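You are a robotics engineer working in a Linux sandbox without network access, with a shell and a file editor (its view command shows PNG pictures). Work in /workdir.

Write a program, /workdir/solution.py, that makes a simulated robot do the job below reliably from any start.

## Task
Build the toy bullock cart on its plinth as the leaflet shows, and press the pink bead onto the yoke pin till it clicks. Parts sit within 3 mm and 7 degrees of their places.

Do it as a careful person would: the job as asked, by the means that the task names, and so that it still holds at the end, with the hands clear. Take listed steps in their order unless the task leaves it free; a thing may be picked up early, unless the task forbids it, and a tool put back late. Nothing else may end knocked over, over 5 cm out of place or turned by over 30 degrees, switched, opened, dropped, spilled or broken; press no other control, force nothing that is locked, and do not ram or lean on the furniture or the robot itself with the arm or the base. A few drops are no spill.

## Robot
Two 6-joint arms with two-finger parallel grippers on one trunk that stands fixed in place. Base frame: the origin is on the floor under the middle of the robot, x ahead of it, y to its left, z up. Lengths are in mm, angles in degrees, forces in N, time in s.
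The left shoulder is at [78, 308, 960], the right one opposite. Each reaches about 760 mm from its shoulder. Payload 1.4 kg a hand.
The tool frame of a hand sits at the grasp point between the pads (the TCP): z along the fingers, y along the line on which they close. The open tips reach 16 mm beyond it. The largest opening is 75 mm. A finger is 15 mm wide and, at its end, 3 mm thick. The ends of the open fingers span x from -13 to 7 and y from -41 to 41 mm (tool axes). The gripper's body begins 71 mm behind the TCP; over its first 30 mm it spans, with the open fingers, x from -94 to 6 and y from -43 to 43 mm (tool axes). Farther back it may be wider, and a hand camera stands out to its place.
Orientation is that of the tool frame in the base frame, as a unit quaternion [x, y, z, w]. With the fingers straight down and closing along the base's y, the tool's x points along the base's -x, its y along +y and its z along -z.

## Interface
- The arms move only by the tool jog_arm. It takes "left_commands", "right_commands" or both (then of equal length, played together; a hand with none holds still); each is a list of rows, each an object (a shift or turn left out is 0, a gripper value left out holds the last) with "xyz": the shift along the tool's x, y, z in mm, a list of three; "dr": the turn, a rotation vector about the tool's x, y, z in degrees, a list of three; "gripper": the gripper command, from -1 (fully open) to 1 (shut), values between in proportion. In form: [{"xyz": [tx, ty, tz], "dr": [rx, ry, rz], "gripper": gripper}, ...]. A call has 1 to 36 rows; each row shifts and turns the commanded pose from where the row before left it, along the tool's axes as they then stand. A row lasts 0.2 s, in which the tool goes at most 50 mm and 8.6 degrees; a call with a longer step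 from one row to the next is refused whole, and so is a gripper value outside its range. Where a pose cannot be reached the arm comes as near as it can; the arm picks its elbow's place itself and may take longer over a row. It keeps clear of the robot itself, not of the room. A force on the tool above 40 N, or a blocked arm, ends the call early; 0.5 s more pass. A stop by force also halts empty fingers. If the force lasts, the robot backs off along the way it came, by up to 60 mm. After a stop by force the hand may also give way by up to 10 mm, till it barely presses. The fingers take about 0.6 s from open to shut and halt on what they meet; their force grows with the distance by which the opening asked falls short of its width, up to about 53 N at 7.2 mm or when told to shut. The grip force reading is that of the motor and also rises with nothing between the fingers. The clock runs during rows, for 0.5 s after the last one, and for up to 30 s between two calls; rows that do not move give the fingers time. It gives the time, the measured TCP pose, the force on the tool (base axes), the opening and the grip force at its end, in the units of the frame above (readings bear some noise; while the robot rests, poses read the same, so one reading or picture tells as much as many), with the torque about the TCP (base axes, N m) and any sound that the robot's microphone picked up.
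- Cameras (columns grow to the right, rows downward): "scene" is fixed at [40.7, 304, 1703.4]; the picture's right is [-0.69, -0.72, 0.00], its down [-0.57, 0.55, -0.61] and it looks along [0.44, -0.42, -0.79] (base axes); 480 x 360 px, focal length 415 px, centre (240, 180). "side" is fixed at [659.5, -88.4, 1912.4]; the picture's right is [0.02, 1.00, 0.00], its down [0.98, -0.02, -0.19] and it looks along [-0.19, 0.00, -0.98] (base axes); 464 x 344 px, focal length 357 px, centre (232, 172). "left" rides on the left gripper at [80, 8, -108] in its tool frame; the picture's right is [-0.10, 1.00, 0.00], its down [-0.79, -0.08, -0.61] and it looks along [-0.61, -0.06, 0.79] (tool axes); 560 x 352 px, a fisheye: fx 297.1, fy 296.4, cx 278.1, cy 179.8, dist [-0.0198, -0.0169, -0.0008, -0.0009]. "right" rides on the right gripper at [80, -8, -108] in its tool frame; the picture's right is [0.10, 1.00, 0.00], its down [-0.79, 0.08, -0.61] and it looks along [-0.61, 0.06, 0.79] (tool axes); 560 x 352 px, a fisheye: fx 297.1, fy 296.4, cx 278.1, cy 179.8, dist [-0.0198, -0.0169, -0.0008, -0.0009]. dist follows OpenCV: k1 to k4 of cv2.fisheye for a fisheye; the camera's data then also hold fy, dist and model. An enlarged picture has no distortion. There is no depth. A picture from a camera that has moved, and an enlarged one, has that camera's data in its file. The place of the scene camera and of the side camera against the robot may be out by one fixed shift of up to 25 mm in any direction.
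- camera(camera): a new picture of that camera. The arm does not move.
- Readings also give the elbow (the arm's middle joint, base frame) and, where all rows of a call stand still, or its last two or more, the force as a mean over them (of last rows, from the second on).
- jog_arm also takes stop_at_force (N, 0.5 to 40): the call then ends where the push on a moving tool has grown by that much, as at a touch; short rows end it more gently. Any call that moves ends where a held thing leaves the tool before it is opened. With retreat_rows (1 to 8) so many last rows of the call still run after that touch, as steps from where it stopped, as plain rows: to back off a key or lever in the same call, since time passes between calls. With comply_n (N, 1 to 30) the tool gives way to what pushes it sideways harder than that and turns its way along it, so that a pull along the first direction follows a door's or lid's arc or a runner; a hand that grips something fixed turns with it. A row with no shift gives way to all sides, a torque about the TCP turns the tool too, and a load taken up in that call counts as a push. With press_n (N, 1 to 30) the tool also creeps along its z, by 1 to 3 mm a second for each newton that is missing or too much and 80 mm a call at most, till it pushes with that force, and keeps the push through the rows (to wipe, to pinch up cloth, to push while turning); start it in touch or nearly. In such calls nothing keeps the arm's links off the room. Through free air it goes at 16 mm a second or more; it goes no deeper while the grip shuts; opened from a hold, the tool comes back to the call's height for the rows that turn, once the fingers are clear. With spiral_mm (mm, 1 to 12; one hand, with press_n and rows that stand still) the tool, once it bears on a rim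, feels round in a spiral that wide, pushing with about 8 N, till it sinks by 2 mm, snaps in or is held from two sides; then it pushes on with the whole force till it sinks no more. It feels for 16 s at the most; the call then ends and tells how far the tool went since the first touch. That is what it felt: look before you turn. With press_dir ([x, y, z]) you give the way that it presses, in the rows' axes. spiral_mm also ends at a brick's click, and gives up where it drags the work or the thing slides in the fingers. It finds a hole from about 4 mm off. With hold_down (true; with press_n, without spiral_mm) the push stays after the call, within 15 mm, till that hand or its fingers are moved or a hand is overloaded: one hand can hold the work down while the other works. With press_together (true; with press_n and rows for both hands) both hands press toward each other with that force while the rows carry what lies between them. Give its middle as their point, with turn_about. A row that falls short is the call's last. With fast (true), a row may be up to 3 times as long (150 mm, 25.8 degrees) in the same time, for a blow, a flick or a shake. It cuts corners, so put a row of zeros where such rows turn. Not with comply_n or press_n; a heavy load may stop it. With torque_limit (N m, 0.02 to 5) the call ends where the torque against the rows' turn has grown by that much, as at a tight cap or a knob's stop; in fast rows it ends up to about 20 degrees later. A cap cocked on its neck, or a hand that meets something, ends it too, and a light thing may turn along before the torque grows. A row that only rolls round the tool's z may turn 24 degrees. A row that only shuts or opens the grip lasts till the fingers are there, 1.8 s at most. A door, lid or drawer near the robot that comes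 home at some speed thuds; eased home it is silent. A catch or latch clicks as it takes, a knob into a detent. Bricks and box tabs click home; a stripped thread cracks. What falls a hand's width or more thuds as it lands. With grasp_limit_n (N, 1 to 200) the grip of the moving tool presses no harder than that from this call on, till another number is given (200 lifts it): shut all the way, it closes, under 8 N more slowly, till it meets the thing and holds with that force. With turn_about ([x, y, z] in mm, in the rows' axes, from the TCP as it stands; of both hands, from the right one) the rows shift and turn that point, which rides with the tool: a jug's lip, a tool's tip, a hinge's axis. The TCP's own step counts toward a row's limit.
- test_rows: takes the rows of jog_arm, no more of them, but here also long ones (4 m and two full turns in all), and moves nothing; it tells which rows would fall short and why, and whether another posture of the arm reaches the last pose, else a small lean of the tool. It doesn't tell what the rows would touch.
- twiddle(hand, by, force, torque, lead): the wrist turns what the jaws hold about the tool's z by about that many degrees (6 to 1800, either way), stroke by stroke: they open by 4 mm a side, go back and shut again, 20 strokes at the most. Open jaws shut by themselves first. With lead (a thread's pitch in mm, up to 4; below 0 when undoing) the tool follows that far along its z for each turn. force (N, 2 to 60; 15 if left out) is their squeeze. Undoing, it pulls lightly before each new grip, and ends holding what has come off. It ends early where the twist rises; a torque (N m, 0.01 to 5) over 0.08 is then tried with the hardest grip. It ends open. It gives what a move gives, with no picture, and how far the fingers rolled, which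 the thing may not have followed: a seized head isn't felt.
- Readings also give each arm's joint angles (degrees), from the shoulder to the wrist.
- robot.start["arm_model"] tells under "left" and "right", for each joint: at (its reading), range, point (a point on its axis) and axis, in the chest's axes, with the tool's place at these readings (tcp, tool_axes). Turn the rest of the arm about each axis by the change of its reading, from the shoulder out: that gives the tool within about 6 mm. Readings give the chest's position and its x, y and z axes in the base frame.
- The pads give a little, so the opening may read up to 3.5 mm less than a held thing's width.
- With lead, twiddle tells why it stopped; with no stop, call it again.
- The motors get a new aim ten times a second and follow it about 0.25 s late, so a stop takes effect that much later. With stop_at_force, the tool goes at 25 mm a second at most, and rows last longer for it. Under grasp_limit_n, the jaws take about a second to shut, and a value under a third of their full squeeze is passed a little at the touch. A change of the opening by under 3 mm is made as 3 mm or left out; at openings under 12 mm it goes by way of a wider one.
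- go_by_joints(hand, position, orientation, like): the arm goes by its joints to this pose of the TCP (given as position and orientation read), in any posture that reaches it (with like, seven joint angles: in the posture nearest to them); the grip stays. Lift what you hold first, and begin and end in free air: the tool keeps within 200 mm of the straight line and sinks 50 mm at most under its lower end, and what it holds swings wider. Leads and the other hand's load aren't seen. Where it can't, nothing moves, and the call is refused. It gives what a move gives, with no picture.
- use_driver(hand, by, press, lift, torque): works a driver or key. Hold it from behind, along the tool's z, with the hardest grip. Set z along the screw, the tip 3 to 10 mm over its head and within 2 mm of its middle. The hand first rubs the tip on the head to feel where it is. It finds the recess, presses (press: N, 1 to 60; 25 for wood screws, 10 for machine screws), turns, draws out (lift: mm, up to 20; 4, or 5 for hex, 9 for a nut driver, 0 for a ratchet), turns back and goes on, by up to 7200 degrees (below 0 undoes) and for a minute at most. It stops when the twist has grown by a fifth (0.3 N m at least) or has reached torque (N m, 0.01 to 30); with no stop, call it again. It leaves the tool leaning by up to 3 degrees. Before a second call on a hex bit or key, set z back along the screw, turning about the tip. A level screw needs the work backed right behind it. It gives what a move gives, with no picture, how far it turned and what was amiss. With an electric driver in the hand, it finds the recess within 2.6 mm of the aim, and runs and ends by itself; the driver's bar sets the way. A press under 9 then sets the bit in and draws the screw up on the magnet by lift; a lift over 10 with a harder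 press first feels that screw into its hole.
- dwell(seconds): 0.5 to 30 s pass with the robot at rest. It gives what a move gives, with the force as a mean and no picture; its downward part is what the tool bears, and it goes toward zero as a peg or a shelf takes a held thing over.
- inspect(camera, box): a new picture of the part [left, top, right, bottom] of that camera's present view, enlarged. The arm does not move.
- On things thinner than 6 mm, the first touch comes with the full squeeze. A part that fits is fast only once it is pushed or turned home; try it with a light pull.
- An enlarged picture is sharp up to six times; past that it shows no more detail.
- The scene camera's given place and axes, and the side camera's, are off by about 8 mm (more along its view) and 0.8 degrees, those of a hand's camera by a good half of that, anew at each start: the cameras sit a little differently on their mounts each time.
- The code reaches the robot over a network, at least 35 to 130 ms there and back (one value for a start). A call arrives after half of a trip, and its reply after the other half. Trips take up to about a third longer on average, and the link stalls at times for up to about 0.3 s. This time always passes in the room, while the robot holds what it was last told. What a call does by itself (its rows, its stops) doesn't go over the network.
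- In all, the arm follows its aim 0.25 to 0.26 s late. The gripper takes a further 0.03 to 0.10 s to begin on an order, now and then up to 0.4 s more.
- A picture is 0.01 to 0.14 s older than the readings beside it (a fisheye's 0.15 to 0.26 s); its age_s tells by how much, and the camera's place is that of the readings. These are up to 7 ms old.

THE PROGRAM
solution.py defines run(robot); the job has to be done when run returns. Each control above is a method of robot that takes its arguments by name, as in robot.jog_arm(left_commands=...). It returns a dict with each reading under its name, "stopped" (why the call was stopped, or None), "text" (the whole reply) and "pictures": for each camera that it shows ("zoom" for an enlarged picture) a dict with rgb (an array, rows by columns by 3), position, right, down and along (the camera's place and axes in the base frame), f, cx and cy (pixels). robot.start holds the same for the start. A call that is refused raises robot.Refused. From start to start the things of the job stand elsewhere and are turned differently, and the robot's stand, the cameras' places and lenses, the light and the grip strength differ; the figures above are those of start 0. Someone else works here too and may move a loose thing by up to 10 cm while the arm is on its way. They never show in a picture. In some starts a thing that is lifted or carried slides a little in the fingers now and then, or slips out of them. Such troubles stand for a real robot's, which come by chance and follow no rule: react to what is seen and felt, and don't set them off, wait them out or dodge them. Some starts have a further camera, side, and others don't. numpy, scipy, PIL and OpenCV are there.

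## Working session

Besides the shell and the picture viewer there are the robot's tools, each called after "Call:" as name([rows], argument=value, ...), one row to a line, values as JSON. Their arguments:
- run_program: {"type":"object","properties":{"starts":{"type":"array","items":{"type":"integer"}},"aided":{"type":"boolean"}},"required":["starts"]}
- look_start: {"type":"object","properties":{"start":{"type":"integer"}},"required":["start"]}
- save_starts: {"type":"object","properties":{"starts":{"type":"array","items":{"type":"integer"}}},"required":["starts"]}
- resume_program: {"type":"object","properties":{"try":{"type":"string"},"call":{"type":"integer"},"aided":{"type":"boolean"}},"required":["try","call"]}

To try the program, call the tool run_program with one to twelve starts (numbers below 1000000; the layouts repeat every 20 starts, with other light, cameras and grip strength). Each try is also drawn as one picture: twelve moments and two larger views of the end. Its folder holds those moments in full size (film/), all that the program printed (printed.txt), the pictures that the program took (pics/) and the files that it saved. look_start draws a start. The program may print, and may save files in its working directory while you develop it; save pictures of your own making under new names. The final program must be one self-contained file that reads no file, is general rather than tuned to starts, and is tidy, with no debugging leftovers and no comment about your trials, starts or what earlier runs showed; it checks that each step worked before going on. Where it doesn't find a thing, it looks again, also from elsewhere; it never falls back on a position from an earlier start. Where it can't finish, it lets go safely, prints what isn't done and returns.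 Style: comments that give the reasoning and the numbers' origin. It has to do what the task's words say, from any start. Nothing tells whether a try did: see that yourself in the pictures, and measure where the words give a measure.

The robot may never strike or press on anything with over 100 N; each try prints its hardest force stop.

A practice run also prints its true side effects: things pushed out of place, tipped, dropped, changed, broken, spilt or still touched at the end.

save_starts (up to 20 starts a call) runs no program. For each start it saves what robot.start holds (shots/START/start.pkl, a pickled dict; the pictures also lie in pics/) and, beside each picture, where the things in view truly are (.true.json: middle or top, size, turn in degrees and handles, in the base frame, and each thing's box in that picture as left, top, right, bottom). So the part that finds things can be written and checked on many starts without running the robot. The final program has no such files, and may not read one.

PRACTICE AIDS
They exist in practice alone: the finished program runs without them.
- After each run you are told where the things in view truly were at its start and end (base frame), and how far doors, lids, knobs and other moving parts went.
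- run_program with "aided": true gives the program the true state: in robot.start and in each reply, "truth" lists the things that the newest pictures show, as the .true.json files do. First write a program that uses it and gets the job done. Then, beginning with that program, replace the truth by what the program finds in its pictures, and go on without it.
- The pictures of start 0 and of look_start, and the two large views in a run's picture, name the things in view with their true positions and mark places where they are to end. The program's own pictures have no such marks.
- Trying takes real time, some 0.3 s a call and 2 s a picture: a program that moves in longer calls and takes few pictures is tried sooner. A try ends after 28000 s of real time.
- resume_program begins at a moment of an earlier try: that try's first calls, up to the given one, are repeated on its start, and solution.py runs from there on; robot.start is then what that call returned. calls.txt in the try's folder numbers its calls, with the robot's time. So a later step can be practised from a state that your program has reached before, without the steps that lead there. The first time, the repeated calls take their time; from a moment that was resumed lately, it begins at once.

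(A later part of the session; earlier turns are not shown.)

```bash
cd /workdir && ls && wc -l src/* && cat plan.json && cat build.py final.py
```

```text
__pycache__
an1.py
an2.py
an3.py
build.py
cal.pkl
dev.py
dry.py
dryall.sh
ed.py
fake.py
final.py
fit.py
head.txt
hook.py
kin0.py
layouts.pkl
old_dry
pics
plan.json
q.py
raw.py
rect.py
retrack.py
rp.py
runs
sess.py
shots
solution.py
src
src_023
src_025
src_027
src_028
src_031
src_032
src_033
src_034
src_034b
st.py
start0
t_plan.py
t_survey.py
tile.py
v
wh.py
x1.py
x2.py
x3.py
x4.py
x5.py
x6.py
x7.py
   305 src/a_geometry.py
   202 src/b_parts.py
   352 src/c_sight.py
   108 src/d_search.py
   264 src/e_world.py
   393 src/f_arm.py
   353 src/g_plan.py
   298 src/h_move.py
   720 src/i_job.py
  2995 total
{"all":{"patience":7,"skip":1}}
import sys,dev
tail=open(sys.argv[1]).read() if len(sys.argv)>1 else ''
open('/workdir/solution.py','w').write(dev.source()+tail)
"""writes the tidy, self-contained program: the sources without the development lines"""
import ast,sys,dev
HEAD=open('/workdir/head.txt').read()
def tidy():
    text=dev.source(); lines=text.split('\n'); drop=set()
    for node in ast.walk(ast.parse(text)):
        name=None
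        if isinstance(node,ast.Expr) and isinstance(node.value,ast.Call): name=ast.unparse(node.value.func)
        if isinstance(node,ast.FunctionDef): name=node.name
        if isinstance(node,ast.Assign): name=ast.unparse(node.targets[0])
        if name in ('log','checkpoint','DEBUG','DEBUG.append'): drop|=set(range(node.lineno-1,node.end_lineno))
    text='\n'.join(l for k,l in enumerate(lines) if k not in drop and not l.endswith('# DEV'))
    while '\n\n\n\n' in text: text=text.replace('\n\n\n\n','\n\n\n')
    text=HEAD+text.rstrip()+'\n'; compile(text,'solution.py','exec')
    for word in ('log(','DEBUG','checkpoint','DEV','traceback','open('): assert word not in text.replace('np.log(','').replace('np.log2(',''),word
    return text
if __name__=='__main__': open(sys.argv[1] if len(sys.argv)>1 else '/workdir/solution.py','w').write(tidy())
```

```bash
cd /workdir && cat src/i_job.py
```

```text
# ---------------------------------------------------------------- picking and fitting

PRESSING = 12       # how much an upright tool matters for a push fit: leaning by 20 degrees it gives 22 N, by 40 only 12 N


def near_fingers(hand, part):
    """Points that a picture of the part at the fingertips has to hold."""
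    points, tips = carry(part.pose(), part.shape.extremes), carry(hand.pose(), 10 * Z)
    return np.vstack([points[np.linalg.norm(points - tips, axis=1) < 110], around(tips, 45)])


class Fitting:
    """One go at fitting a held part, while the camera of its hand and that of the other hand watch from two sides."""

    def __init__(self, fitter, hand, station, copy):
        self.fitter, self.hand, self.station, self.copy = fitter, hand, station, copy
        self.part, self.watcher, self.sights, self.pressed = hand.held, None, [], False

    def tool(self, gap):
        """The tool's pose with the part's tips that far before the mouths."""
        station = self.station
        return shift((station.depth + gap) * station.way_out()) @ station.pose() @ self.copy @ inverse(self.part.local)

    def tips(self):
        return carry(self.part.local @ inverse(self.copy), self.station.tips)

    def course(self, station, height, aside=0):
        """The points of the tool to steer by, where they are with the part that high in a station, and the way out."""
        points = (self.station.lane or self.station).tips
        return (carry(self.part.local @ inverse(self.copy), points), carry(station.pose(), points + height * Z) + aside,
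                station.way_out())

    def height(self):
        return self.station.miss(self.part)[:, 2].max()

    def gap(self):
        return self.station.miss(self.part)[:, 2].min() - self.station.depth

    def inside(self):
        """Whether the part is in so far that it would stay. It is then never pulled out again: if it is tilted,
        it locks in its hole and takes the cart along."""
        station = self.station
        return self.pressed or (-8 < self.height() < 0.58 * station.depth and station.aside(self.part) < 4 + station.play)

    def doubt(self):
        """The covariance of the tips against their base, along the station's axes."""
        axes, tips = self.station.pose()[:3, :3], carry(self.hand.pose(), self.tips())
        return np.mean([axes.T @ self.part.doubt(self.station.base, tip) @ axes for tip in tips], 0)

    def doubt_across(self):
        return np.sqrt(np.linalg.eigvalsh(self.doubt()[:2, :2])[-1])

    def scene(self):
        """What the pictures have to hold: the part, and enough of the base to tell where the mouths are."""
        middle, base = self.station.mouths().mean(0), self.station.base
        points = carry(base.pose(), base.shape.points[::5])
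        return np.vstack([points[np.linalg.norm(points - middle, axis=1) < 100], around(middle, 45), near_fingers(self.hand, self.part)])

    def watch(self, *cameras):
        """Looks through these cameras, or through both."""
        seen, base = {}, self.station.base
        for camera in cameras or [self.hand.camera] + [self.watcher] * (self.watcher is not None):
            before = self.station.miss(self.part)  # DEV
            for thing, support in self.fitter.look(camera, self.scene(), self.part, base).support.items():
                seen[thing] = max(support, seen.get(thing, 0))
            log('   miss', self.station.miss(self.part).round(2).tolist(), 'was', before.round(1).tolist(), (rotvec(self.station.misfit(self.part)) / DEG).round(1), 'sd', np.sqrt(np.diag(self.doubt())).round(2))
        for thing in base, self.part:
            if not cameras and seen.get(thing, 1) < World.FAIR - 0.05:
                thing.checked = thing is self.hand.held
                raise Trouble(f'the {thing.name} is not where it should be')

    def post_watcher(self):
        """Brings the other camera to where it will tell most about the tips, once they are just before the mouths."""
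        fitter, world, hand, station = self.fitter, self.fitter.world, self.hand, self.station
        things, real, home = [self.part, station.base, *hand.fingers], world.remember(), self.tool(-station.depth)

        def judge(camera):
            world.foresee(camera.preview(points), things)
            return 14 * self.doubt_across() + 4 * np.sqrt(self.doubt()[2, 2])

        postures = [joints for joints in hand.joints_for(np.array([self.tool(6), home, home @ shift(-BACK_OFF * Z)]))
                    if np.all(np.isfinite(joints))] + [hand.joints]
        hand.stand(postures[0], hand.width)
        hand.wander(10)
        points = self.scene()
        world.foresee(hand.camera.preview(points), things)
        ranked = fitter.rank_views([fitter.other(hand)], station.mouths().mean(0) + 5 * station.way_out(), (240, 310, 390, 480), 32,
                                   judge, self.sights, postures)
        world.restore(real)
        camera = fitter.take_view(ranked, self.sights)
        log('   views', len(ranked), [(round(r[0], 1), r[3].round(2).tolist()) for r in ranked[:3]], 'took', camera and self.sights[-1].round(2))
        if camera is not None:
            self.watcher = camera
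            self.watch(camera)

    def approach(self):
        """After a long way the hand may be 20 mm off, so it first stops where the part and the fingertips have that room."""
        fitter, hand, gaps = self.fitter, self.hand, np.array([25, 37, 50, 65])
        postures = hand.joints_for(np.array([self.tool(gap) for gap in gaps]))
        centres, radii = fitter.balls(hand, np.nan_to_num(postures), hand.width)
        rooms = Room(fitter.world, self.part).gaps(centres[:, radii < 6], radii[radii < 6], 20)
        rooms += np.minimum(body_gaps(centres, radii) - 10, 0)
        log('   rooms', rooms.round(1), hand.strain(postures).round(1))
        fitter.travel(hand, postures[np.argmin(np.minimum(hand.strain(postures), 99) + gaps / 8 - rooms)])
        self.part.loosen(1, 0.3)
        self.watch(self.hand.camera)
        self.post_watcher()

    def line_up(self, aside):
        """Brings the tips before the mouths, till a look finds no more than a small correction to be made."""
        hand, station = self.hand, self.station
        for count in range(7):
            if Room(self.fitter.world, self.part).crowding(self.tool(-station.depth)[None], [hand.width], station.lift(), 7)[0] == np.inf:
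                raise Trouble(f'there is no room for the hand as the {self.part.name} sits in it')
            if self.gap() > 17 or station.tilt(self.part) > (2.2 + 0.7 * count) * DEG:
                # With all joints at work it may stray by 4 mm.
                hand.slide(*[self.tool(self.gap() - 5)] * int(self.gap() > 30), self.tool(13), pace=0.3)
                hand.trim(*self.course(station, station.depth, aside), 7, 1.5)
            else:
                moved = hand.trim(*self.course(station, station.depth, aside), 5, 0.6 if station.lane is None else 1.2)
                if moved < 2.5 + 1.5 * count:
                    return
                if moved == np.inf:
                    self.back_out()
            self.watch()
            if self.doubt_across() > 0.65 and len(self.sights) < 2:
                self.post_watcher()
        raise Trouble(f'the {self.part.name} can not be lined up')

    def back_out(self):
        hand, way, gap = self.hand, self.station.way_out(), self.gap()
        if gap < -3:
            hand.withdraw((9 - gap) * way, 0.2)
        else:
            hand.back_off(self.tips(), way, max(7 - gap, 4))
        self.fitter.shaken(hand)

    def wiggle(self, force, sideways):
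        """Pushes the part in lightly, with a growing push all round and a twist to and fro."""
        axes, angles = self.station.pose()[:3, :3], np.arange(18) * 60 * DEG
        sizes = np.linspace(0.45, 1, len(angles)) * sideways
        sizes[[0, -1]] = 0
        pushes = np.c_[sizes * np.cos(angles), sizes * np.sin(angles), np.full(len(angles), -force)]
        twists = np.outer(100 * sizes * np.sin(0.75 * angles) * (not self.part.kind.round), Z)
        self.hand.bear(self.tips().mean(0), np.c_[pushes @ axes.T, twists @ axes.T])
        log('   wiggled', self.station.miss(self.part).round(2).tolist())

    def feel_in(self):
        """Whether the part has begun to go in. Held up on the rim, it feels about; if it then shows right in the mouth,
        it does so once more, and harder."""
        station, part = self.station, self.part
        for force in (1.5, 2.6):
            if self.height() > station.depth - 0.55 * min(station.depth, 11):
                self.wiggle(force, 2.6 if part.name == 'bullock' else 1.7)
            self.fitter.shaken(self.hand, pushed=True)
            if self.gap() < -1.5:
                self.watch()
                if station.engages(part) or self.inside():
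                    return True
            if self.gap() > -1.5 or station.aside(part) > 1.5:
                break
        return False

    def enter(self):
        """Gets the tips into the mouths. After two misses the pictures are taken to be a little off, and it aims aside."""
        hand, station = self.hand, self.station
        for misses, offset in enumerate([(0, 0), (0, 0), (0, 1), (0, -1), (1, 0), (-1, 0)]):
            aside = 1.2 * station.pose()[:3, :2] @ np.linalg.eigh(self.doubt()[:2, :2])[1] @ offset
            self.line_up(aside)
            hand.stab(*self.course(station, station.depth, aside), min(station.depth + 2, 11))
            log('   stabbed', station.miss(self.part).round(2).tolist(), 'lag', ((hand.aim - hand.joints) / DEG).round(1))
            if self.feel_in():
                return
            self.back_out()
            self.watch()
            if misses % 2 == 0:
                self.post_watcher()
        raise Trouble(f'the {self.part.name} does not go in')

    def seat(self):
        """Takes a part that has begun to go in home, or so near that its weight does the rest."""
        hand, station = self.hand, self.station
        falls = station.way_out()[2]
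        for count, force in enumerate((0, 0, 2, 3.5)[int(falls > 0.5) + int(self.height() < 3.5):]):
            if station.miss(self.part)[:, 2].mean() < 1.5 + falls * (0.8 + 0.5 * count) + 2 * self.part.must_click:
                break
            if force:       # the arm gives by about 4 mm a newton
                self.wiggle(force + min(self.height(), 8) / 4, 0.7 + force / 2)
            else:
                hand.slide(*[self.tool(self.gap() + 3)] * count, self.tool(-station.depth - 2), pace=GENTLY, free=False)
                log('   slid', station.miss(self.part).round(2).tolist(), 'lag', ((hand.aim - hand.joints) / DEG).round(1))
            self.fitter.shaken(hand, pushed=True)
            self.watch()

    def follow_lane(self):
        """Takes a wheel home along its lane, by 17 mm at a time and setting it straight before each push.
        At the end it aims beyond its place, and farther with each try."""
        hand, part, lane = self.hand, self.part, self.station.lane

        def tool(height):
            return lane.base.pose() @ lane.local_for(part, height) @ inverse(part.local)

        for count in range(7):
            height = self.height()
            if height < 1.1 + 0.15 * count:
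                break
            log('   lane', lane.miss(part).round(1).tolist(), 'tilt %.1f' % (lane.tilt(part) / DEG))
            if lane.tilt(part) > 1.5 * DEG:
                hand.slide(tool(height), pace=0.3, free=False)
            hand.trim(*self.course(lane, min(self.height(), lane.depth + 2))[:2], tolerance=1.4)
            log('   lane', lane.miss(part).round(1).tolist(), 'tilt %.1f' % (lane.tilt(part) / DEG))
            hand.slide(tool(max(height - 17, -1.5 - count / 2)), pace=GENTLY, free=False)
            log('   slid', self.station.miss(self.part).round(2).tolist(), 'lane', lane.miss(self.part).round(1).tolist(), 'lag', ((hand.aim - hand.joints) / DEG).round(1))
            self.fitter.shaken(hand, pushed=True)
            self.watch()

    def press_home(self):
        """Presses ever harder, within the 6 to 30 N that push fits need, till there is a click. The robot ends the call
        where the wrist gives by 20 degrees; a push that leans a little toward the tool's own direction puts that off."""
        hand, self.pressed = self.hand, True
        way = unit(0.35 * hand.pose()[:3, 2] - self.station.way_out())
        try:
            for force in (11, 14, 17, 20, 24, 29, 34):
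                if self.part.must_click:
                    hand.bear(self.tips()[0], [np.r_[force * way, 0, 0, 0]])
                    log('   pressed', force, self.station.miss(self.part).round(2).tolist(), self.part.must_click)
            hand.relax()
        except Trouble:
            if hand.held is None:
                raise
        self.fitter.shaken(hand)
        if self.part.must_click:
            raise Trouble(f'the {self.part.name} does not click')

    def let_go(self):
        station, part, height = self.station, self.part, max(self.height(), 0)
        self.fitter.release(self.hand, station.base)
        self.fitter.shaken(self.hand)
        fall = height * station.way_out()[2] / 2
        station.assume(part, height - fall, 1 + fall)
        self.watch()
        part.checked = station.engages(part) if part.must_click else station.holds(part)
        if not part.checked:
            raise Trouble(f'the {part.name} does not sit right')

    def run(self, begun=False):
        """Fits the part, or only takes it home if it has begun to go in. From the side the wrist is too soft
        to press; a part that has to click is then left on its pin, to be taken anew from above."""
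        log('fit', self.part.name, 'at', self.station.pose()[:3, 3].round(), 'z', self.tool(0)[:3, 2].round(2), 'q', (self.hand.joints_for(self.tool(0)) / DEG).round())
        if not begun:
            self.approach()
        try:
            if not begun:
                self.enter()
            elif not self.part.must_click:
                self.post_watcher()
            if self.part.must_click and (begun or angle_between(self.hand.pose()[:3, 2], -Z) < 25 * DEG):
                self.press_home()
            elif self.station.lane is not None:
                self.follow_lane()
            else:
                self.seat()
            if not self.inside():
                raise Trouble(f'the {self.part.name} does not go home')
        except Trouble:
            if self.hand.held is not None and self.inside():
                self.let_go()
            elif self.hand.held is not None:
                self.hand.withdraw(max(20 - self.gap(), 10) * self.station.way_out(), 0.2)
                self.fitter.shaken(self.hand)
            raise
        self.let_go()


class Fitter(Robot):
    """Takes parts from where they lie to where they are wanted."""

    def __init__(self, robot):
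        super().__init__(robot)
        self.fitted = {}        # station: part
< truncated lines 283-445 >
..._click or begun[0].engages(part)):
                    Fitting(self, hand, begun[0], begun[0].copy_for(part)).run(begun=True)
                    return begun[0]
                self.lift(hand)
                if route.pivot is not None and not part.kind.round:
                    self.see_roll(hand, route.pivot)
                    if goals is not None and route.goals is not goals:      # only now can the rest of the way be planned
                        continue
            station, copy = route.put(hand)
            if station.depth:
                Fitting(self, hand, station, copy).run()
            else:
                self.put_down(hand, station, copy)
            if goals is None or (station in goals and not part.must_click):
                return station
        raise Trouble(f'the {part.name} got no nearer to its place')


# ---------------------------------------------------------------- the job

def leaflet_steps(world):
    """The parts in the leaflet's order, each with its places."""
    plinth, bed, sides = world.plinth, world.bed, (1, -1)

    def pair(x):
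        return [(x, 0, 0), (-x, 0, 0)]

    def on_deck(xs, ys):
        return [Station(bed, shift(x, y, DECK), 9) for x in xs for y in ys]

    def on_axle(side):
        """A wheel hangs so low that its rim would catch the plinth's side. So from there on it is held high,
        which rocks the bed by half of what its pegs allow. Askew by over 3 degrees it locks, so it is steered
        by two points of its axis."""
        local = along(side * Y, (0, side * (BOLSTER + HUB + 0.5), AXLE_Z))
        lane = Station(plinth, on_posts @ turn(X, side * 3 * DEG) @ local, 28, [-HUB * Z, 28 * Z])
        return Station(bed, local, 40, [-HUB * Z], 0.8, lane)

    stakes, on_posts = np.multiply(STAKE_Y, sides), shift(BED_X, 0, POST_TOP)
    return [('bullock', [Station(plinth, shift(POCKET_X, side * POCKET_Y, POCKET_FLOOR), SLAB - POCKET_FLOOR, pair(34), 0.7)
                         for side in sides]),
            ('bed', [Station(plinth, on_posts, 8.7, pair(PEG_X))]),
            ('wheel', [on_axle(side) for side in sides]),
            ('linchpin', [Station(bed, shift(0, side * PIN_Y, AXLE_Z + 4.87), 11) for side in sides]),
            ('driver', on_deck([RIDER_X], [0])),
            ('churn', on_deck([-RIDER_X], [0])),
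            ('yellow stake', on_deck([0], stakes)),
            ('red stake', on_deck([STAKE_X, -STAKE_X], stakes)),
            ('rail', [Station(bed, shift(0, y, DECK + STAKE_TOP), 12.2, pair(STAKE_X)) for y in stakes]),
            ('yoke', [Station(bed, shift(YOKE_X, 0, POLE_TOP) @ turn(Z, 90 * DEG), 16.6, pair(20), drop=2.5)]),
            ('bead', [Station(bed, shift(YOKE_X, 0, 15), 10, [(0, 0, 0)])])]


class Job(Fitter):
    PATIENCE = 7        # tries at one step
    # While the second of each pair is in its place, the first can't have left its own.
    HELD_BY = {'bed': 'wheel', 'yellow stake': 'rail', 'red stake': 'rail', 'yoke': 'bead'}

    def __init__(self, robot):
        super().__init__(robot)
        self.steps, self.plinth_ready, self.failures = leaflet_steps(self.world), False, collections.Counter()
        for name, stations in self.steps:
            for part in self.world.named(name):
                part.seats = [(station.base, station.local) for station in stations]

    def loose_parts(self):
        return [part for part in self.world.parts if part not in self.world.racked]

    def survey(self):
        world = self.world
        self.search([world.left_tray, world.right_tray, world.plinth] + self.loose_parts())
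        for thing in [world.left_tray, world.right_tray] + self.loose_parts() + [world.plinth]:
            self.locate(thing)

    def plinth_places(self):
        """The plinth's own pose, and others near the table's edge in which it is clear of the trays. Each has a cost:
        for the move, for tight room, and for loose parts that would have to be cleared away."""
        world, yaws = self.world, turn(Z, np.arange(-180, 180, 5) * DEG)
        x, y, k = (grid.ravel() for grid in np.meshgrid((0, 12, 25, 45), np.arange(-180, 240, 5), np.arange(len(yaws))))
        edge = world.table.shape.points[:, 0].min() + abs(yaws[k, 0, :2]) @ PLINTH_HALF
        poses = world.table.pose() @ shift(np.c_[edge + x, y, 0 * x]) @ yaws[k]
        rims = np.vstack([carry(thing.pose(), thing.shape.points[::3]) for thing in (world.left_tray, world.right_tray)])
        gaps = outside_cart(carry(inverse(poses), rims[abs(rims[:, 2] - TABLE_TOP - 8) < 4])).min(1)
        costs = 3 + 12 * np.exp(-gaps / 6)
        order = np.argsort(costs + x / 15)
        order = order[gaps[order] > 4]
        order = order[np.unique((k // 3 + 100 * (y // 30))[order], return_index=True)[1]]      # the best of each neighbourhood
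        poses, costs = np.vstack([world.plinth.pose()[None], poses[order]]), np.r_[0, costs[order]]
        for part in self.loose_parts():
            costs += 3 * (outside_cart(carry(inverse(poses) @ part.pose(), part.shape.extremes)).min(1) < 14)
        return poses, costs

    def choose_plinth_place(self):
        """The plinth is loose, and mostly stands where the arms reach it only at full stretch. This imagines the whole
        job done at each of its places, and returns the one where that is easiest; None if that is where it stands."""
        world, hands = self.world, self.hands
        places, costs = self.plinth_places()
        world.plinth_stops, real = places[1::len(places) // 40 + 1], world.remember()
        work = [(world.plinth, Station(None, world.plinth.pose()))] + [
            pair for name, stations in self.steps for pair in zip(world.named(name), stations)]
        picks = [Route(world, hands, part, [], 14).table(Station(None, part.pose(), 12), True).min(-1) for part, _ in work]
        bead, pin = work[-1]
        work, picks = work + [(bead, Station(pin.base, pin.local, upright=PRESSING))], picks + [np.zeros(picks[-1].shape)]
        world.scenery = [world.plinth]
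        for (part, station), pick in zip(work, picks):
            route = Route(world, hands, part, [], 5)
            tools, copies = (station.pose() @ route.grasps.tools).reshape(-1, 4, 4), route.grasps.tools.shape[1]
            tools, grasps = tools[tools[:, 2, 2] < 0.1], np.flatnonzero(tools[:, 2, 2] < 0.1) // copies
            crowding = route.room.crowding(tools, route.opening(route.grasps.widths[grasps], station), station.lift())
            moves, best = places @ inverse(world.plinth.pose()), np.full(len(places), 25.0)
            for hand, own in zip(hands, pick):
                # A loose part can be put down and taken anew in any other way.
                anew = np.inf if part in world.racked else Route.REGRASP + (3 if np.isfinite(own).any() else 12)
                totals = crowding + route.grasps.costs[grasps] / 2 + np.minimum(own[grasps], anew)
                order = np.argsort(totals)[:np.sum(totals < 25)]
                order = order[np.unique(np.round(3 * tools[order, :3, 1:3]), axis=0, return_index=True)[1]]     # one for each direction
                best = np.minimum(best, (totals[order] + awkwardness(hand, moves[:, None] @ tools[order], (
                    moves[:, :3, :3] @ station.lift())[:, None], station.upright)).min(1, initial=np.inf))
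            best[0] *= part is not world.plinth
            costs += best + best ** 2 / 20      # one hard step is worse than several that are a little awkward
            if part is not world.plinth:
                part.parent, part.local = station.base, station.local
                world.scenery.append(part)
        world.restore(real)
        log('plinth to', places[costs.argmin()][:3, 3].round(), (rotvec(places[costs.argmin()]) / DEG).round(), 'cost %.0f stay %.0f of %d' % (costs.min(), costs[0], len(costs)))
        return places[costs.argmin()] if costs.argmin() else None

    def place_plinth(self):
        world = self.world
        self.survey()
        place = self.choose_plinth_place()
        world.plinth_place = world.plinth.pose() if place is None else place
        for part in self.loose_parts():
            if outside_cart(carry(inverse(world.plinth_place) @ part.pose(), part.shape.extremes)).min() < 14:
                self.bring(part, None)
        if place is not None:
            self.bring(world.plinth, [Station(None, place)])
        self.plinth_ready = True

    def add_part(self, name, stations):
        free = [station for station in stations if station not in self.fitted]
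        parts = [part for part in self.world.named(name) if part not in self.fitted.values()]
        # What is in hand or half fitted comes first; of racked parts the nearest, which frees the way to the others.
        # After repeated failures another one has its turn.
        parts.sort(key=lambda part: (part.parent not in self.hands + [free[0].base], len(part.grips) // 3, part.middle()[0]))
        part = parts[0]
        self.locate(free[0].base)
        self.locate(part)
        there = [station for station in free if part.parent not in self.hands and station.holds(part)]
        station = there[0] if there else self.bring(part, free)
        part.hand_over(station.base)
        self.fitted[station] = part
        print(f'A {name} is in its place.')

    def audit(self):
        """Looks the cart over from near by. A part that two views fail to show in its place, and none does, counts as
        loose again. Returns whether there is no such part."""
        world, unsure, misses, sights = self.world, dict(self.fitted), collections.Counter(), []
        self.locate(world.plinth)
        while unsure and len(sights) < 5:
            parts = list(unsure.values())
            points = np.vstack([around(part.middle(), min(part.shape.reach, 60) + 20) for part in parts])
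            camera = self.view(parts, points, (250, 320), 42, sights)
            if camera is None:
                break
            self.shaken(camera.hand)
            for station, part in unsure.items():
                station.assume(part, 0.5, 1.5)
            support = self.look(camera, points, world.plinth, *parts).support
            if support.get(world.plinth, 1) < World.FAIR:
                world.plinth.checked = False
                self.locate(world.plinth)
                continue
            for station, part in list(unsure.items()):
                if support.get(part, 0) > part.good - 0.1 and station.holds(part):
                    del unsure[station]
                elif part in support:
                    log('   unsure', part.name, round(support[part], 2), station.miss(part).round(1).tolist(), round(station.tilt(part) / DEG))
                    misses[part] += 1
        self.unseen.clear()
        firm = {part.name for station, part in self.fitted.items() if station not in unsure}
        amiss = {station: part for station, part in unsure.items() if misses[part] > 1 and self.HELD_BY.get(part.name) not in firm}
        for station, part in amiss.items():
            log('TROUBLE', 'audit', part.name)
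            part.checked = False
            part.jolt(4)
            del self.fitted[station]
        return not amiss

    def free_hands(self, let_go):
        """Gets both hands into free air; a held part is put down if so wanted."""
        for hand in self.hands:
            if hand.held is not None:
                hand.withdraw(15 * Z)
                hand.held.jolt(1)
            elif Room(self.world).arm_gaps(hand, hand.joints[None], [hand.width])[0] < 8:
                hand.grip(np.clip(hand.width + 9, 13, OPEN))
                hand.withdraw(-BACK_OFF * hand.pose()[:3, 2])
        for hand in self.hands:
            if hand.held is not None and let_go:
                self.bring(hand.held, None)

    def next_step(self):
        if not self.plinth_ready:
            return 'plinth', self.place_plinth
        for name, stations in self.steps:
            if not all(station in self.fitted for station in stations):
                return name, lambda: self.add_part(name, stations)
        return 'check', self.audit

    def build(self):
        """Does the first step that isn't done, till the finished cart has passed its check. After a failure the cart
        is checked, too, and every second time the part is taken anew."""
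        failed = False
        while True:
            name, step = self.next_step()
            try:
                if failed:
                    failed = False
                    self.world.doubt_all()
                    self.free_hands(self.failures[name] % 2 == 0)
                    if self.fitted and not self.audit():
                        continue
                checkpoint(self)
                passed = step()
                if passed:
                    return
                if name == 'check':
                    raise Trouble('not all parts are seen in their places')
                self.failures[name] = max(0, self.failures[name] - 2)
                for station, part in self.fitted.items():
                    if not station.holds(part) or self.unseen[part] > 2:
                        raise Trouble(f'the {part.name} seems to have left its place')
            except Exception as trouble:        # also errors of calculation, as from a picture with next to nothing in it
                log('TROUBLE', trouble if isinstance(trouble, Trouble) else __import__('traceback').format_exc())
                self.failures[name], failed = self.failures[name] + 1, True
                if self.failures[name] >= self.PATIENCE:
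                    raise Trouble(trouble)
                print(f'Trying the {name} again, because {trouble}.')

    def undone(self):
        return [name for name, stations in self.steps for station in stations if station not in self.fitted]

    def stand_clear(self):
        """Puts down what is held and takes both hands away. Where that fails, a hand lets go just above what lies under it."""
        for last_resort in (False, False, True):
            try:
                for hand in self.hands:
                    if last_resort and hand.held is not None:
                        points = carry(hand.held.pose(), hand.held.shape.extremes)
                        hand.withdraw((3 - (points[:, 2] - self.world.ground(points)).min()) * Z, GENTLY)
                        self.release(hand, None)
                self.free_hands(True)
                for hand in self.hands:
                    self.park(hand)
                return
            except Exception as trouble:
                print(f'The hands are not clear yet, because {trouble}.')


def run(robot):
    job = Job(robot)
    try:
        job.build()
        print('The cart is built, and the bead has clicked.')
    except Trouble as trouble:
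        print(f'Gave up, because {trouble}. Not done: {", ".join(job.undone()) or "the last check"}.')
    job.stand_clear()


def log(*words):
    print(*words)


def checkpoint(job):
    pass
```

```bash
cd /workdir && sed -n 278,450p src/i_job.py
```

```text
    """Takes parts from where they lie to where they are wanted."""

    def __init__(self, robot):
        super().__init__(robot)
        self.fitted = {}        # station: part

    def shaken(self, hand, pushed=False):
        """After a touch, the hand may have bent, the part slid in it and the plinth shifted. While it is pushed on,
        the bed rocks on its posts by up to 7 degrees."""
        hand.wander(30)
        if hand.held is not None:
            hand.held.loosen(1.5, 0.5)
        self.world.plinth.jolt(0.6)
        for station, part in self.fitted.items():
            station.assume(part, np.clip(station.misfit(part)[2, 3], 0, 3) if part.name == 'wheel' else 0, 0.5)
        if self.world.bed in self.fitted.values():
            self.world.bed.loosen(np.array([3.5 if pushed else 1, 0, 0]), 0, about=np.zeros(3))

    def choose_grasp(self, part, goals):
        """The route, hand, width and grasp. Where room is tight, the fingers open less, or take the part to a better
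        place first."""
        loose, options = part.parent is None, []
        rest = Station(None, part.pose(), 0 if loose else 12, upright=PRESSING if part.must_click and not loose else 1)
        for spare, makeshift, drawback in ((14, False, 0), (8, False, 1.5), (9, True, 3.5))[:2 + (len(part.kind.makeshifts) > 0)]:
            if all(cost > 2 + drawback for cost, _ in options):
                route = Route(self.world, self.hands, part, None if makeshift else goals, spare, makeshift)
                choice = route.pick(rest)
                options += [(choice[0] + drawback, (route, *choice[1:]))] if choice else []
        if not options:
            part.checked = False
            raise Trouble(f'there is no way to take the {part.name} to its place')
        log('   tightness', [round(option[0], 1) for option in options])
        return min(options, key=lambda option: option[0])[1]

    def reach_for(self, part, goals):
        """Chooses a grasp that leads to one of the goals, and brings the open hand before it."""
        for _ in range(4):
            self.locate(part)
            route, hand, width, grasp = self.choose_grasp(part, goals)
            tool = part.pose() @ grasp
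            log('pick', part.name, hand.name, 'cost %.1f' % route.cost, 'direct' if route.next in route.goals else 'via', 'w %.1f' % width, 'at', tool[:3, 3].round(), 'z', tool[:3, 2].round(2), 'grasp', grasp[:3, 3].round(), 'q', (hand.joints_for(tool) / DEG).round())
            # The fingers open wider than planned where that leaves them more room.
            openings = np.minimum(route.opening(width) + np.arange(0, 13, 4), OPEN)
            costs = Room(self.world).crowding(np.tile(tool, (4, 1, 1)), openings, np.zeros(3), 5) - 0.02 * openings
            log('   opening', openings[costs.argmin()] - route.opening(width), costs.round(2))
            self.travel(hand, hand.joints_for(tool @ shift(-BACK_OFF * Z)), openings[costs.argmin()])
            part.jolt(0.5)
            if self.spot(hand.camera, part, np.vstack([near_fingers(hand, part), around(tool[:3, 3], 50)])):
                copies = part.kind.copies[part.kind.alike] @ grasp
                changes = inverse(tool) @ part.pose() @ copies
                best = np.argmax(np.trace(changes, axis1=1, axis2=2))
                if np.linalg.norm(changes[best, :3, 3]) < 16 and np.linalg.norm(rotvec(changes[best])) < 12 * DEG:
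                    return hand, route, width, copies[best]
            elif part.parent is not None:
                part.parent.checked = False
        raise Trouble(f'the {part.name} does not stay where it is seen')

    def grasp(self, part, goals):
        """Grasps a part in a way that leads to one of its goals. Returns the hand and the route."""
        hand, route, width, grasp = self.reach_for(part, goals)
        part.grips.append((hand, grasp))

        def tool(gap=0):
            return part.pose() @ grasp @ shift(-gap * Z)

        def miss():
            return (inverse(hand.pose()) @ tool())[:3, 3]

        part.checked = False
        aside = int(np.linalg.norm(miss()[:2]) > 3)
        hand.slide(*[tool(0.8 * BACK_OFF)] * aside, tool(11), tool(2), pace=[0.5] * (1 + aside) + [GENTLY])
        for count in range(4):
            part.jolt(0.3)
            seen = self.look(hand.camera, near_fingers(hand, part), part).support.get(part, 0)
            if seen < World.FAIR - 0.05 or np.linalg.norm(miss()) > 17:        # to follow it then would only drag it on
                raise Trouble(f'the {part.name} is not between the fingers')
            moved = hand.trim(np.zeros((1, 3)), tool()[None, :3, 3])
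            if np.linalg.norm(miss()) < 3.5 + 0.3 * count:
                if moved < 6 or moved == np.inf or count >= 2:
                    break
            elif count < 3:     # a fingertip stands on something: it is lifted, lined up and set down anew
                tips, way = np.array([12 * Z]), -hand.pose()[:3, 2]
                hand.back_off(tips, way, 6)
                hand.trim(tips, carry(tool(3), tips), way, 6, 1)
                hand.stab(tips, carry(tool(3), tips), way, 3)
        else:
            raise Trouble(f'the fingers do not get round the {part.name}')
        aside = miss()[1]
        log('  grasp error', miss().round(1), (rotvec(inverse(hand.pose()) @ tool()) / DEG).round(1))
        hand.grip(0)
        log('  width', hand.width)
        if not (max(width - 4.5, 0.5) if route.pivot is None else 3) < hand.width < width + 2.5:         # the pads give by up to 3.5 mm
            raise Trouble(f'the fingers closed to {hand.width:.0f} mm on the {part.name}, not to {width:.0f} mm')
        part.hand_over(hand)
        part.local, part.checked, hand.held = shift(-aside * Y) @ part.local, True, part
        part.loosen(3, np.array([0.8, 1, 0.8]))
        return hand, route

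    def lift(self, hand):
        """A light part comes up by 28 mm at least of the 35 asked. If a turned one that stands doesn't, its peg sticks
        in the tray; twisted to and fro, it then creeps out under a light pull."""
        part, start = hand.held, hand.pose()
        axis, upright = part.pose()[:3, 3], part.kind.round and part.pose()[2, 2] > 0.97
        hand.slide(shift(35 * Z) @ start, pace=0.3, free=False)
        if upright and (hand.pose() - start)[2, 3] < 26:
            path = []
            for side in (1, -1):
                joints = hand.joints_for(shift(axis + 27 * Z) @ turn(Z, side * np.arange(0, 65, 8) * DEG) @ shift(-axis) @ start)
                gaps = Room(self.world, part).gaps(*self.balls(hand, np.nan_to_num(joints), hand.width))
                joints = list(joints[np.logical_and.accumulate(np.isfinite(hand.strain(joints)) & (gaps > 8))])
                path += joints + joints[-2::-1]
            for _ in range(22 * (len(path) > 4)):
                hand.go(path, free=False)
                log('   twisted', len(path), round((hand.pose() - start)[2, 3], 1), hand.width)
                if (hand.pose() - start)[2, 3] > 21:
                    break
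            part.loosen(4, 1.5)
            for tray in self.world.left_tray, self.world.right_tray:
                tray.jolt(2)

    def see_roll(self, hand, pivot):
        """A bar or a base that is pinched aslant may stay so, or roll till its faces lie on the pads."""
        world, part = self.world, hand.held
        period, sliding = (np.pi, 2.5) if part.name == 'bullock' else (np.pi / 2, 0.7)
        tilt = (np.arctan2(part.local[1, 2], part.local[1, 1]) + (period - np.pi) / 2) % period - period / 2
        picture, before, tries = hand.camera.zoom(near_fingers(hand, part)), world.remember(), []
        for roll in np.linspace(0, tilt, int(abs(tilt) / (8 * DEG)) + 2):
            part.local = shift(pivot) @ turn(part.local[:3, 0], roll) @ shift(-pivot) @ part.local
            part.loosen(3, sliding)
            tries.append((self.read(picture, part).support.get(part, 0), world.remember()))
            log('   roll', round(roll / DEG), 'of', round(tilt / DEG), round(tries[-1][0], 2), 'left', round(np.arctan2(part.local[1, 2], part.local[1, 1]) / DEG, 1))
            world.restore(before)
        world.restore(max(tries, key=lambda one: one[0])[1])

    def put_down(self, hand, station, copy):
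        part = hand.held

        def tool(gap):
            return shift(gap * Z) @ station.pose() @ copy @ inverse(part.local)

        log('put', part.name, 'at', station.pose()[:3, 3].round(), 'up', station.pose()[:3, 2].round(2), 'z', tool(0)[:3, 2].round(2))
        self.travel(hand, hand.joints_for(tool(25)))
        self.look(hand.camera, around(part.middle(), min(part.shape.reach + 80, 150)), part)
        hand.slide(tool(7), tool(-2), pace=(0.3, GENTLY), free=False)
        self.release(hand, None)
        part.put(None, self.world.settle(part.shape, station.pose() @ copy), 0.1, 0.1)
        part.jolt(1.5)
        self.spot(hand.camera, part, around(part.middle(), min(part.shape.reach + 40, 150)))

    def release(self, hand, base):
        """Opens the fingers as far as there is room for, and draws them back."""
        part, hand.held = hand.held, None
        part.hand_over(base)
        openings = np.clip(hand.width + np.array([20, 14, 9, 6]), 13, OPEN)
        gaps = Room(self.world, part).arm_gaps(hand, np.tile(hand.joints, (4, 1)), openings)
        hand.grip(openings[np.argmax(np.minimum(gaps, (2.5, 2.5, 2.5, 0)))])      # the least only where more would touch
        hand.withdraw(-BACK_OFF * hand.pose()[:3, 2])

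    def bring(self, part, goals):
        """Takes a part to one of the goals, if need be by way of other places, and returns that goal.
        With no goals, any place that is out of the way will do."""
        for _ in range(6):
            if part.parent in self.hands:
                hand, route = part.parent, Route(self.world, self.hands, part, goals, 14)
            else:
                begun = [goal for goal in goals or [] if goal.depth and part in self.world.scenery and goal.engages(part)]
                hand, route = self.grasp(part, begun or goals)
                if begun and (part.must_click or begun[0].engages(part)):
                    Fitting(self, hand, begun[0], begun[0].copy_for(part)).run(begun=True)
                    return begun[0]
                self.lift(hand)
                if route.pivot is not None and not part.kind.round:
                    self.see_roll(hand, route.pivot)
```

```bash
cd /workdir && (timeout 200 python fake.py x4.py 1 > /tmp/f1.txt 2>&1 &) ; cd /workdir && timeout 280 python dry.py 3 > /tmp/d3.txt 2>&1; tail -30 /tmp/d3.txt | cut -c1-220; ls old_dry; grep -n "TROUBLE\|Traceback" -A3 runs/fake_start1/log.txt | cut -c1-200 | head -40
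```

```text
A bullock is in its place.
A bullock is in its place.
A bed is in its place.
A wheel is in its place.
A wheel is in its place.
A linchpin is in its place.
A linchpin is in its place.
A driver is in its place.
A churn is in its place.
A yellow stake is in its place.
A yellow stake is in its place.
A red stake is in its place.
A red stake is in its place.
A red stake is in its place.
A red stake is in its place.
A rail is in its place.
A rail is in its place.
A yoke is in its place.
A bead is in its place.
== 3 moves 22 total 81 fails [] 110 s
   plinth to [436. -81. 740.] [  0.   0. -75.] cost 99 stay 286 of 66 | linchpin*: L9(55)>via[452 407 0.0](33 e99) | plinth: R1(30)>(29 e89) | bullock: R0(5)>(7 e94) | bullock: R4(30)>(30 e65) | bed: L5(30)>(31 e93) | wh
dry_0.txt
dry_1.txt
dry_10.txt
dry_11.txt
dry_12.txt
dry_13.txt
dry_14.txt
dry_15.txt
dry_16.txt
dry_17.txt
dry_18.txt
dry_19.txt
dry_2.txt
dry_3.txt
dry_4.txt
dry_5.txt
dry_6.txt
dry_7.txt
dry_8.txt
dry_9.txt
110:[90 148/94] TROUBLE the bullock does not sit right
111-[90 148/94] CHECKPOINT 90 0
112-[92 150/96]     look right j0 
113-[92 150/97]     find bullock True (array([ 482., -106.,  791.]), array([0.01, 0.  , 1.  ])) ['7904 0.82 104']
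```

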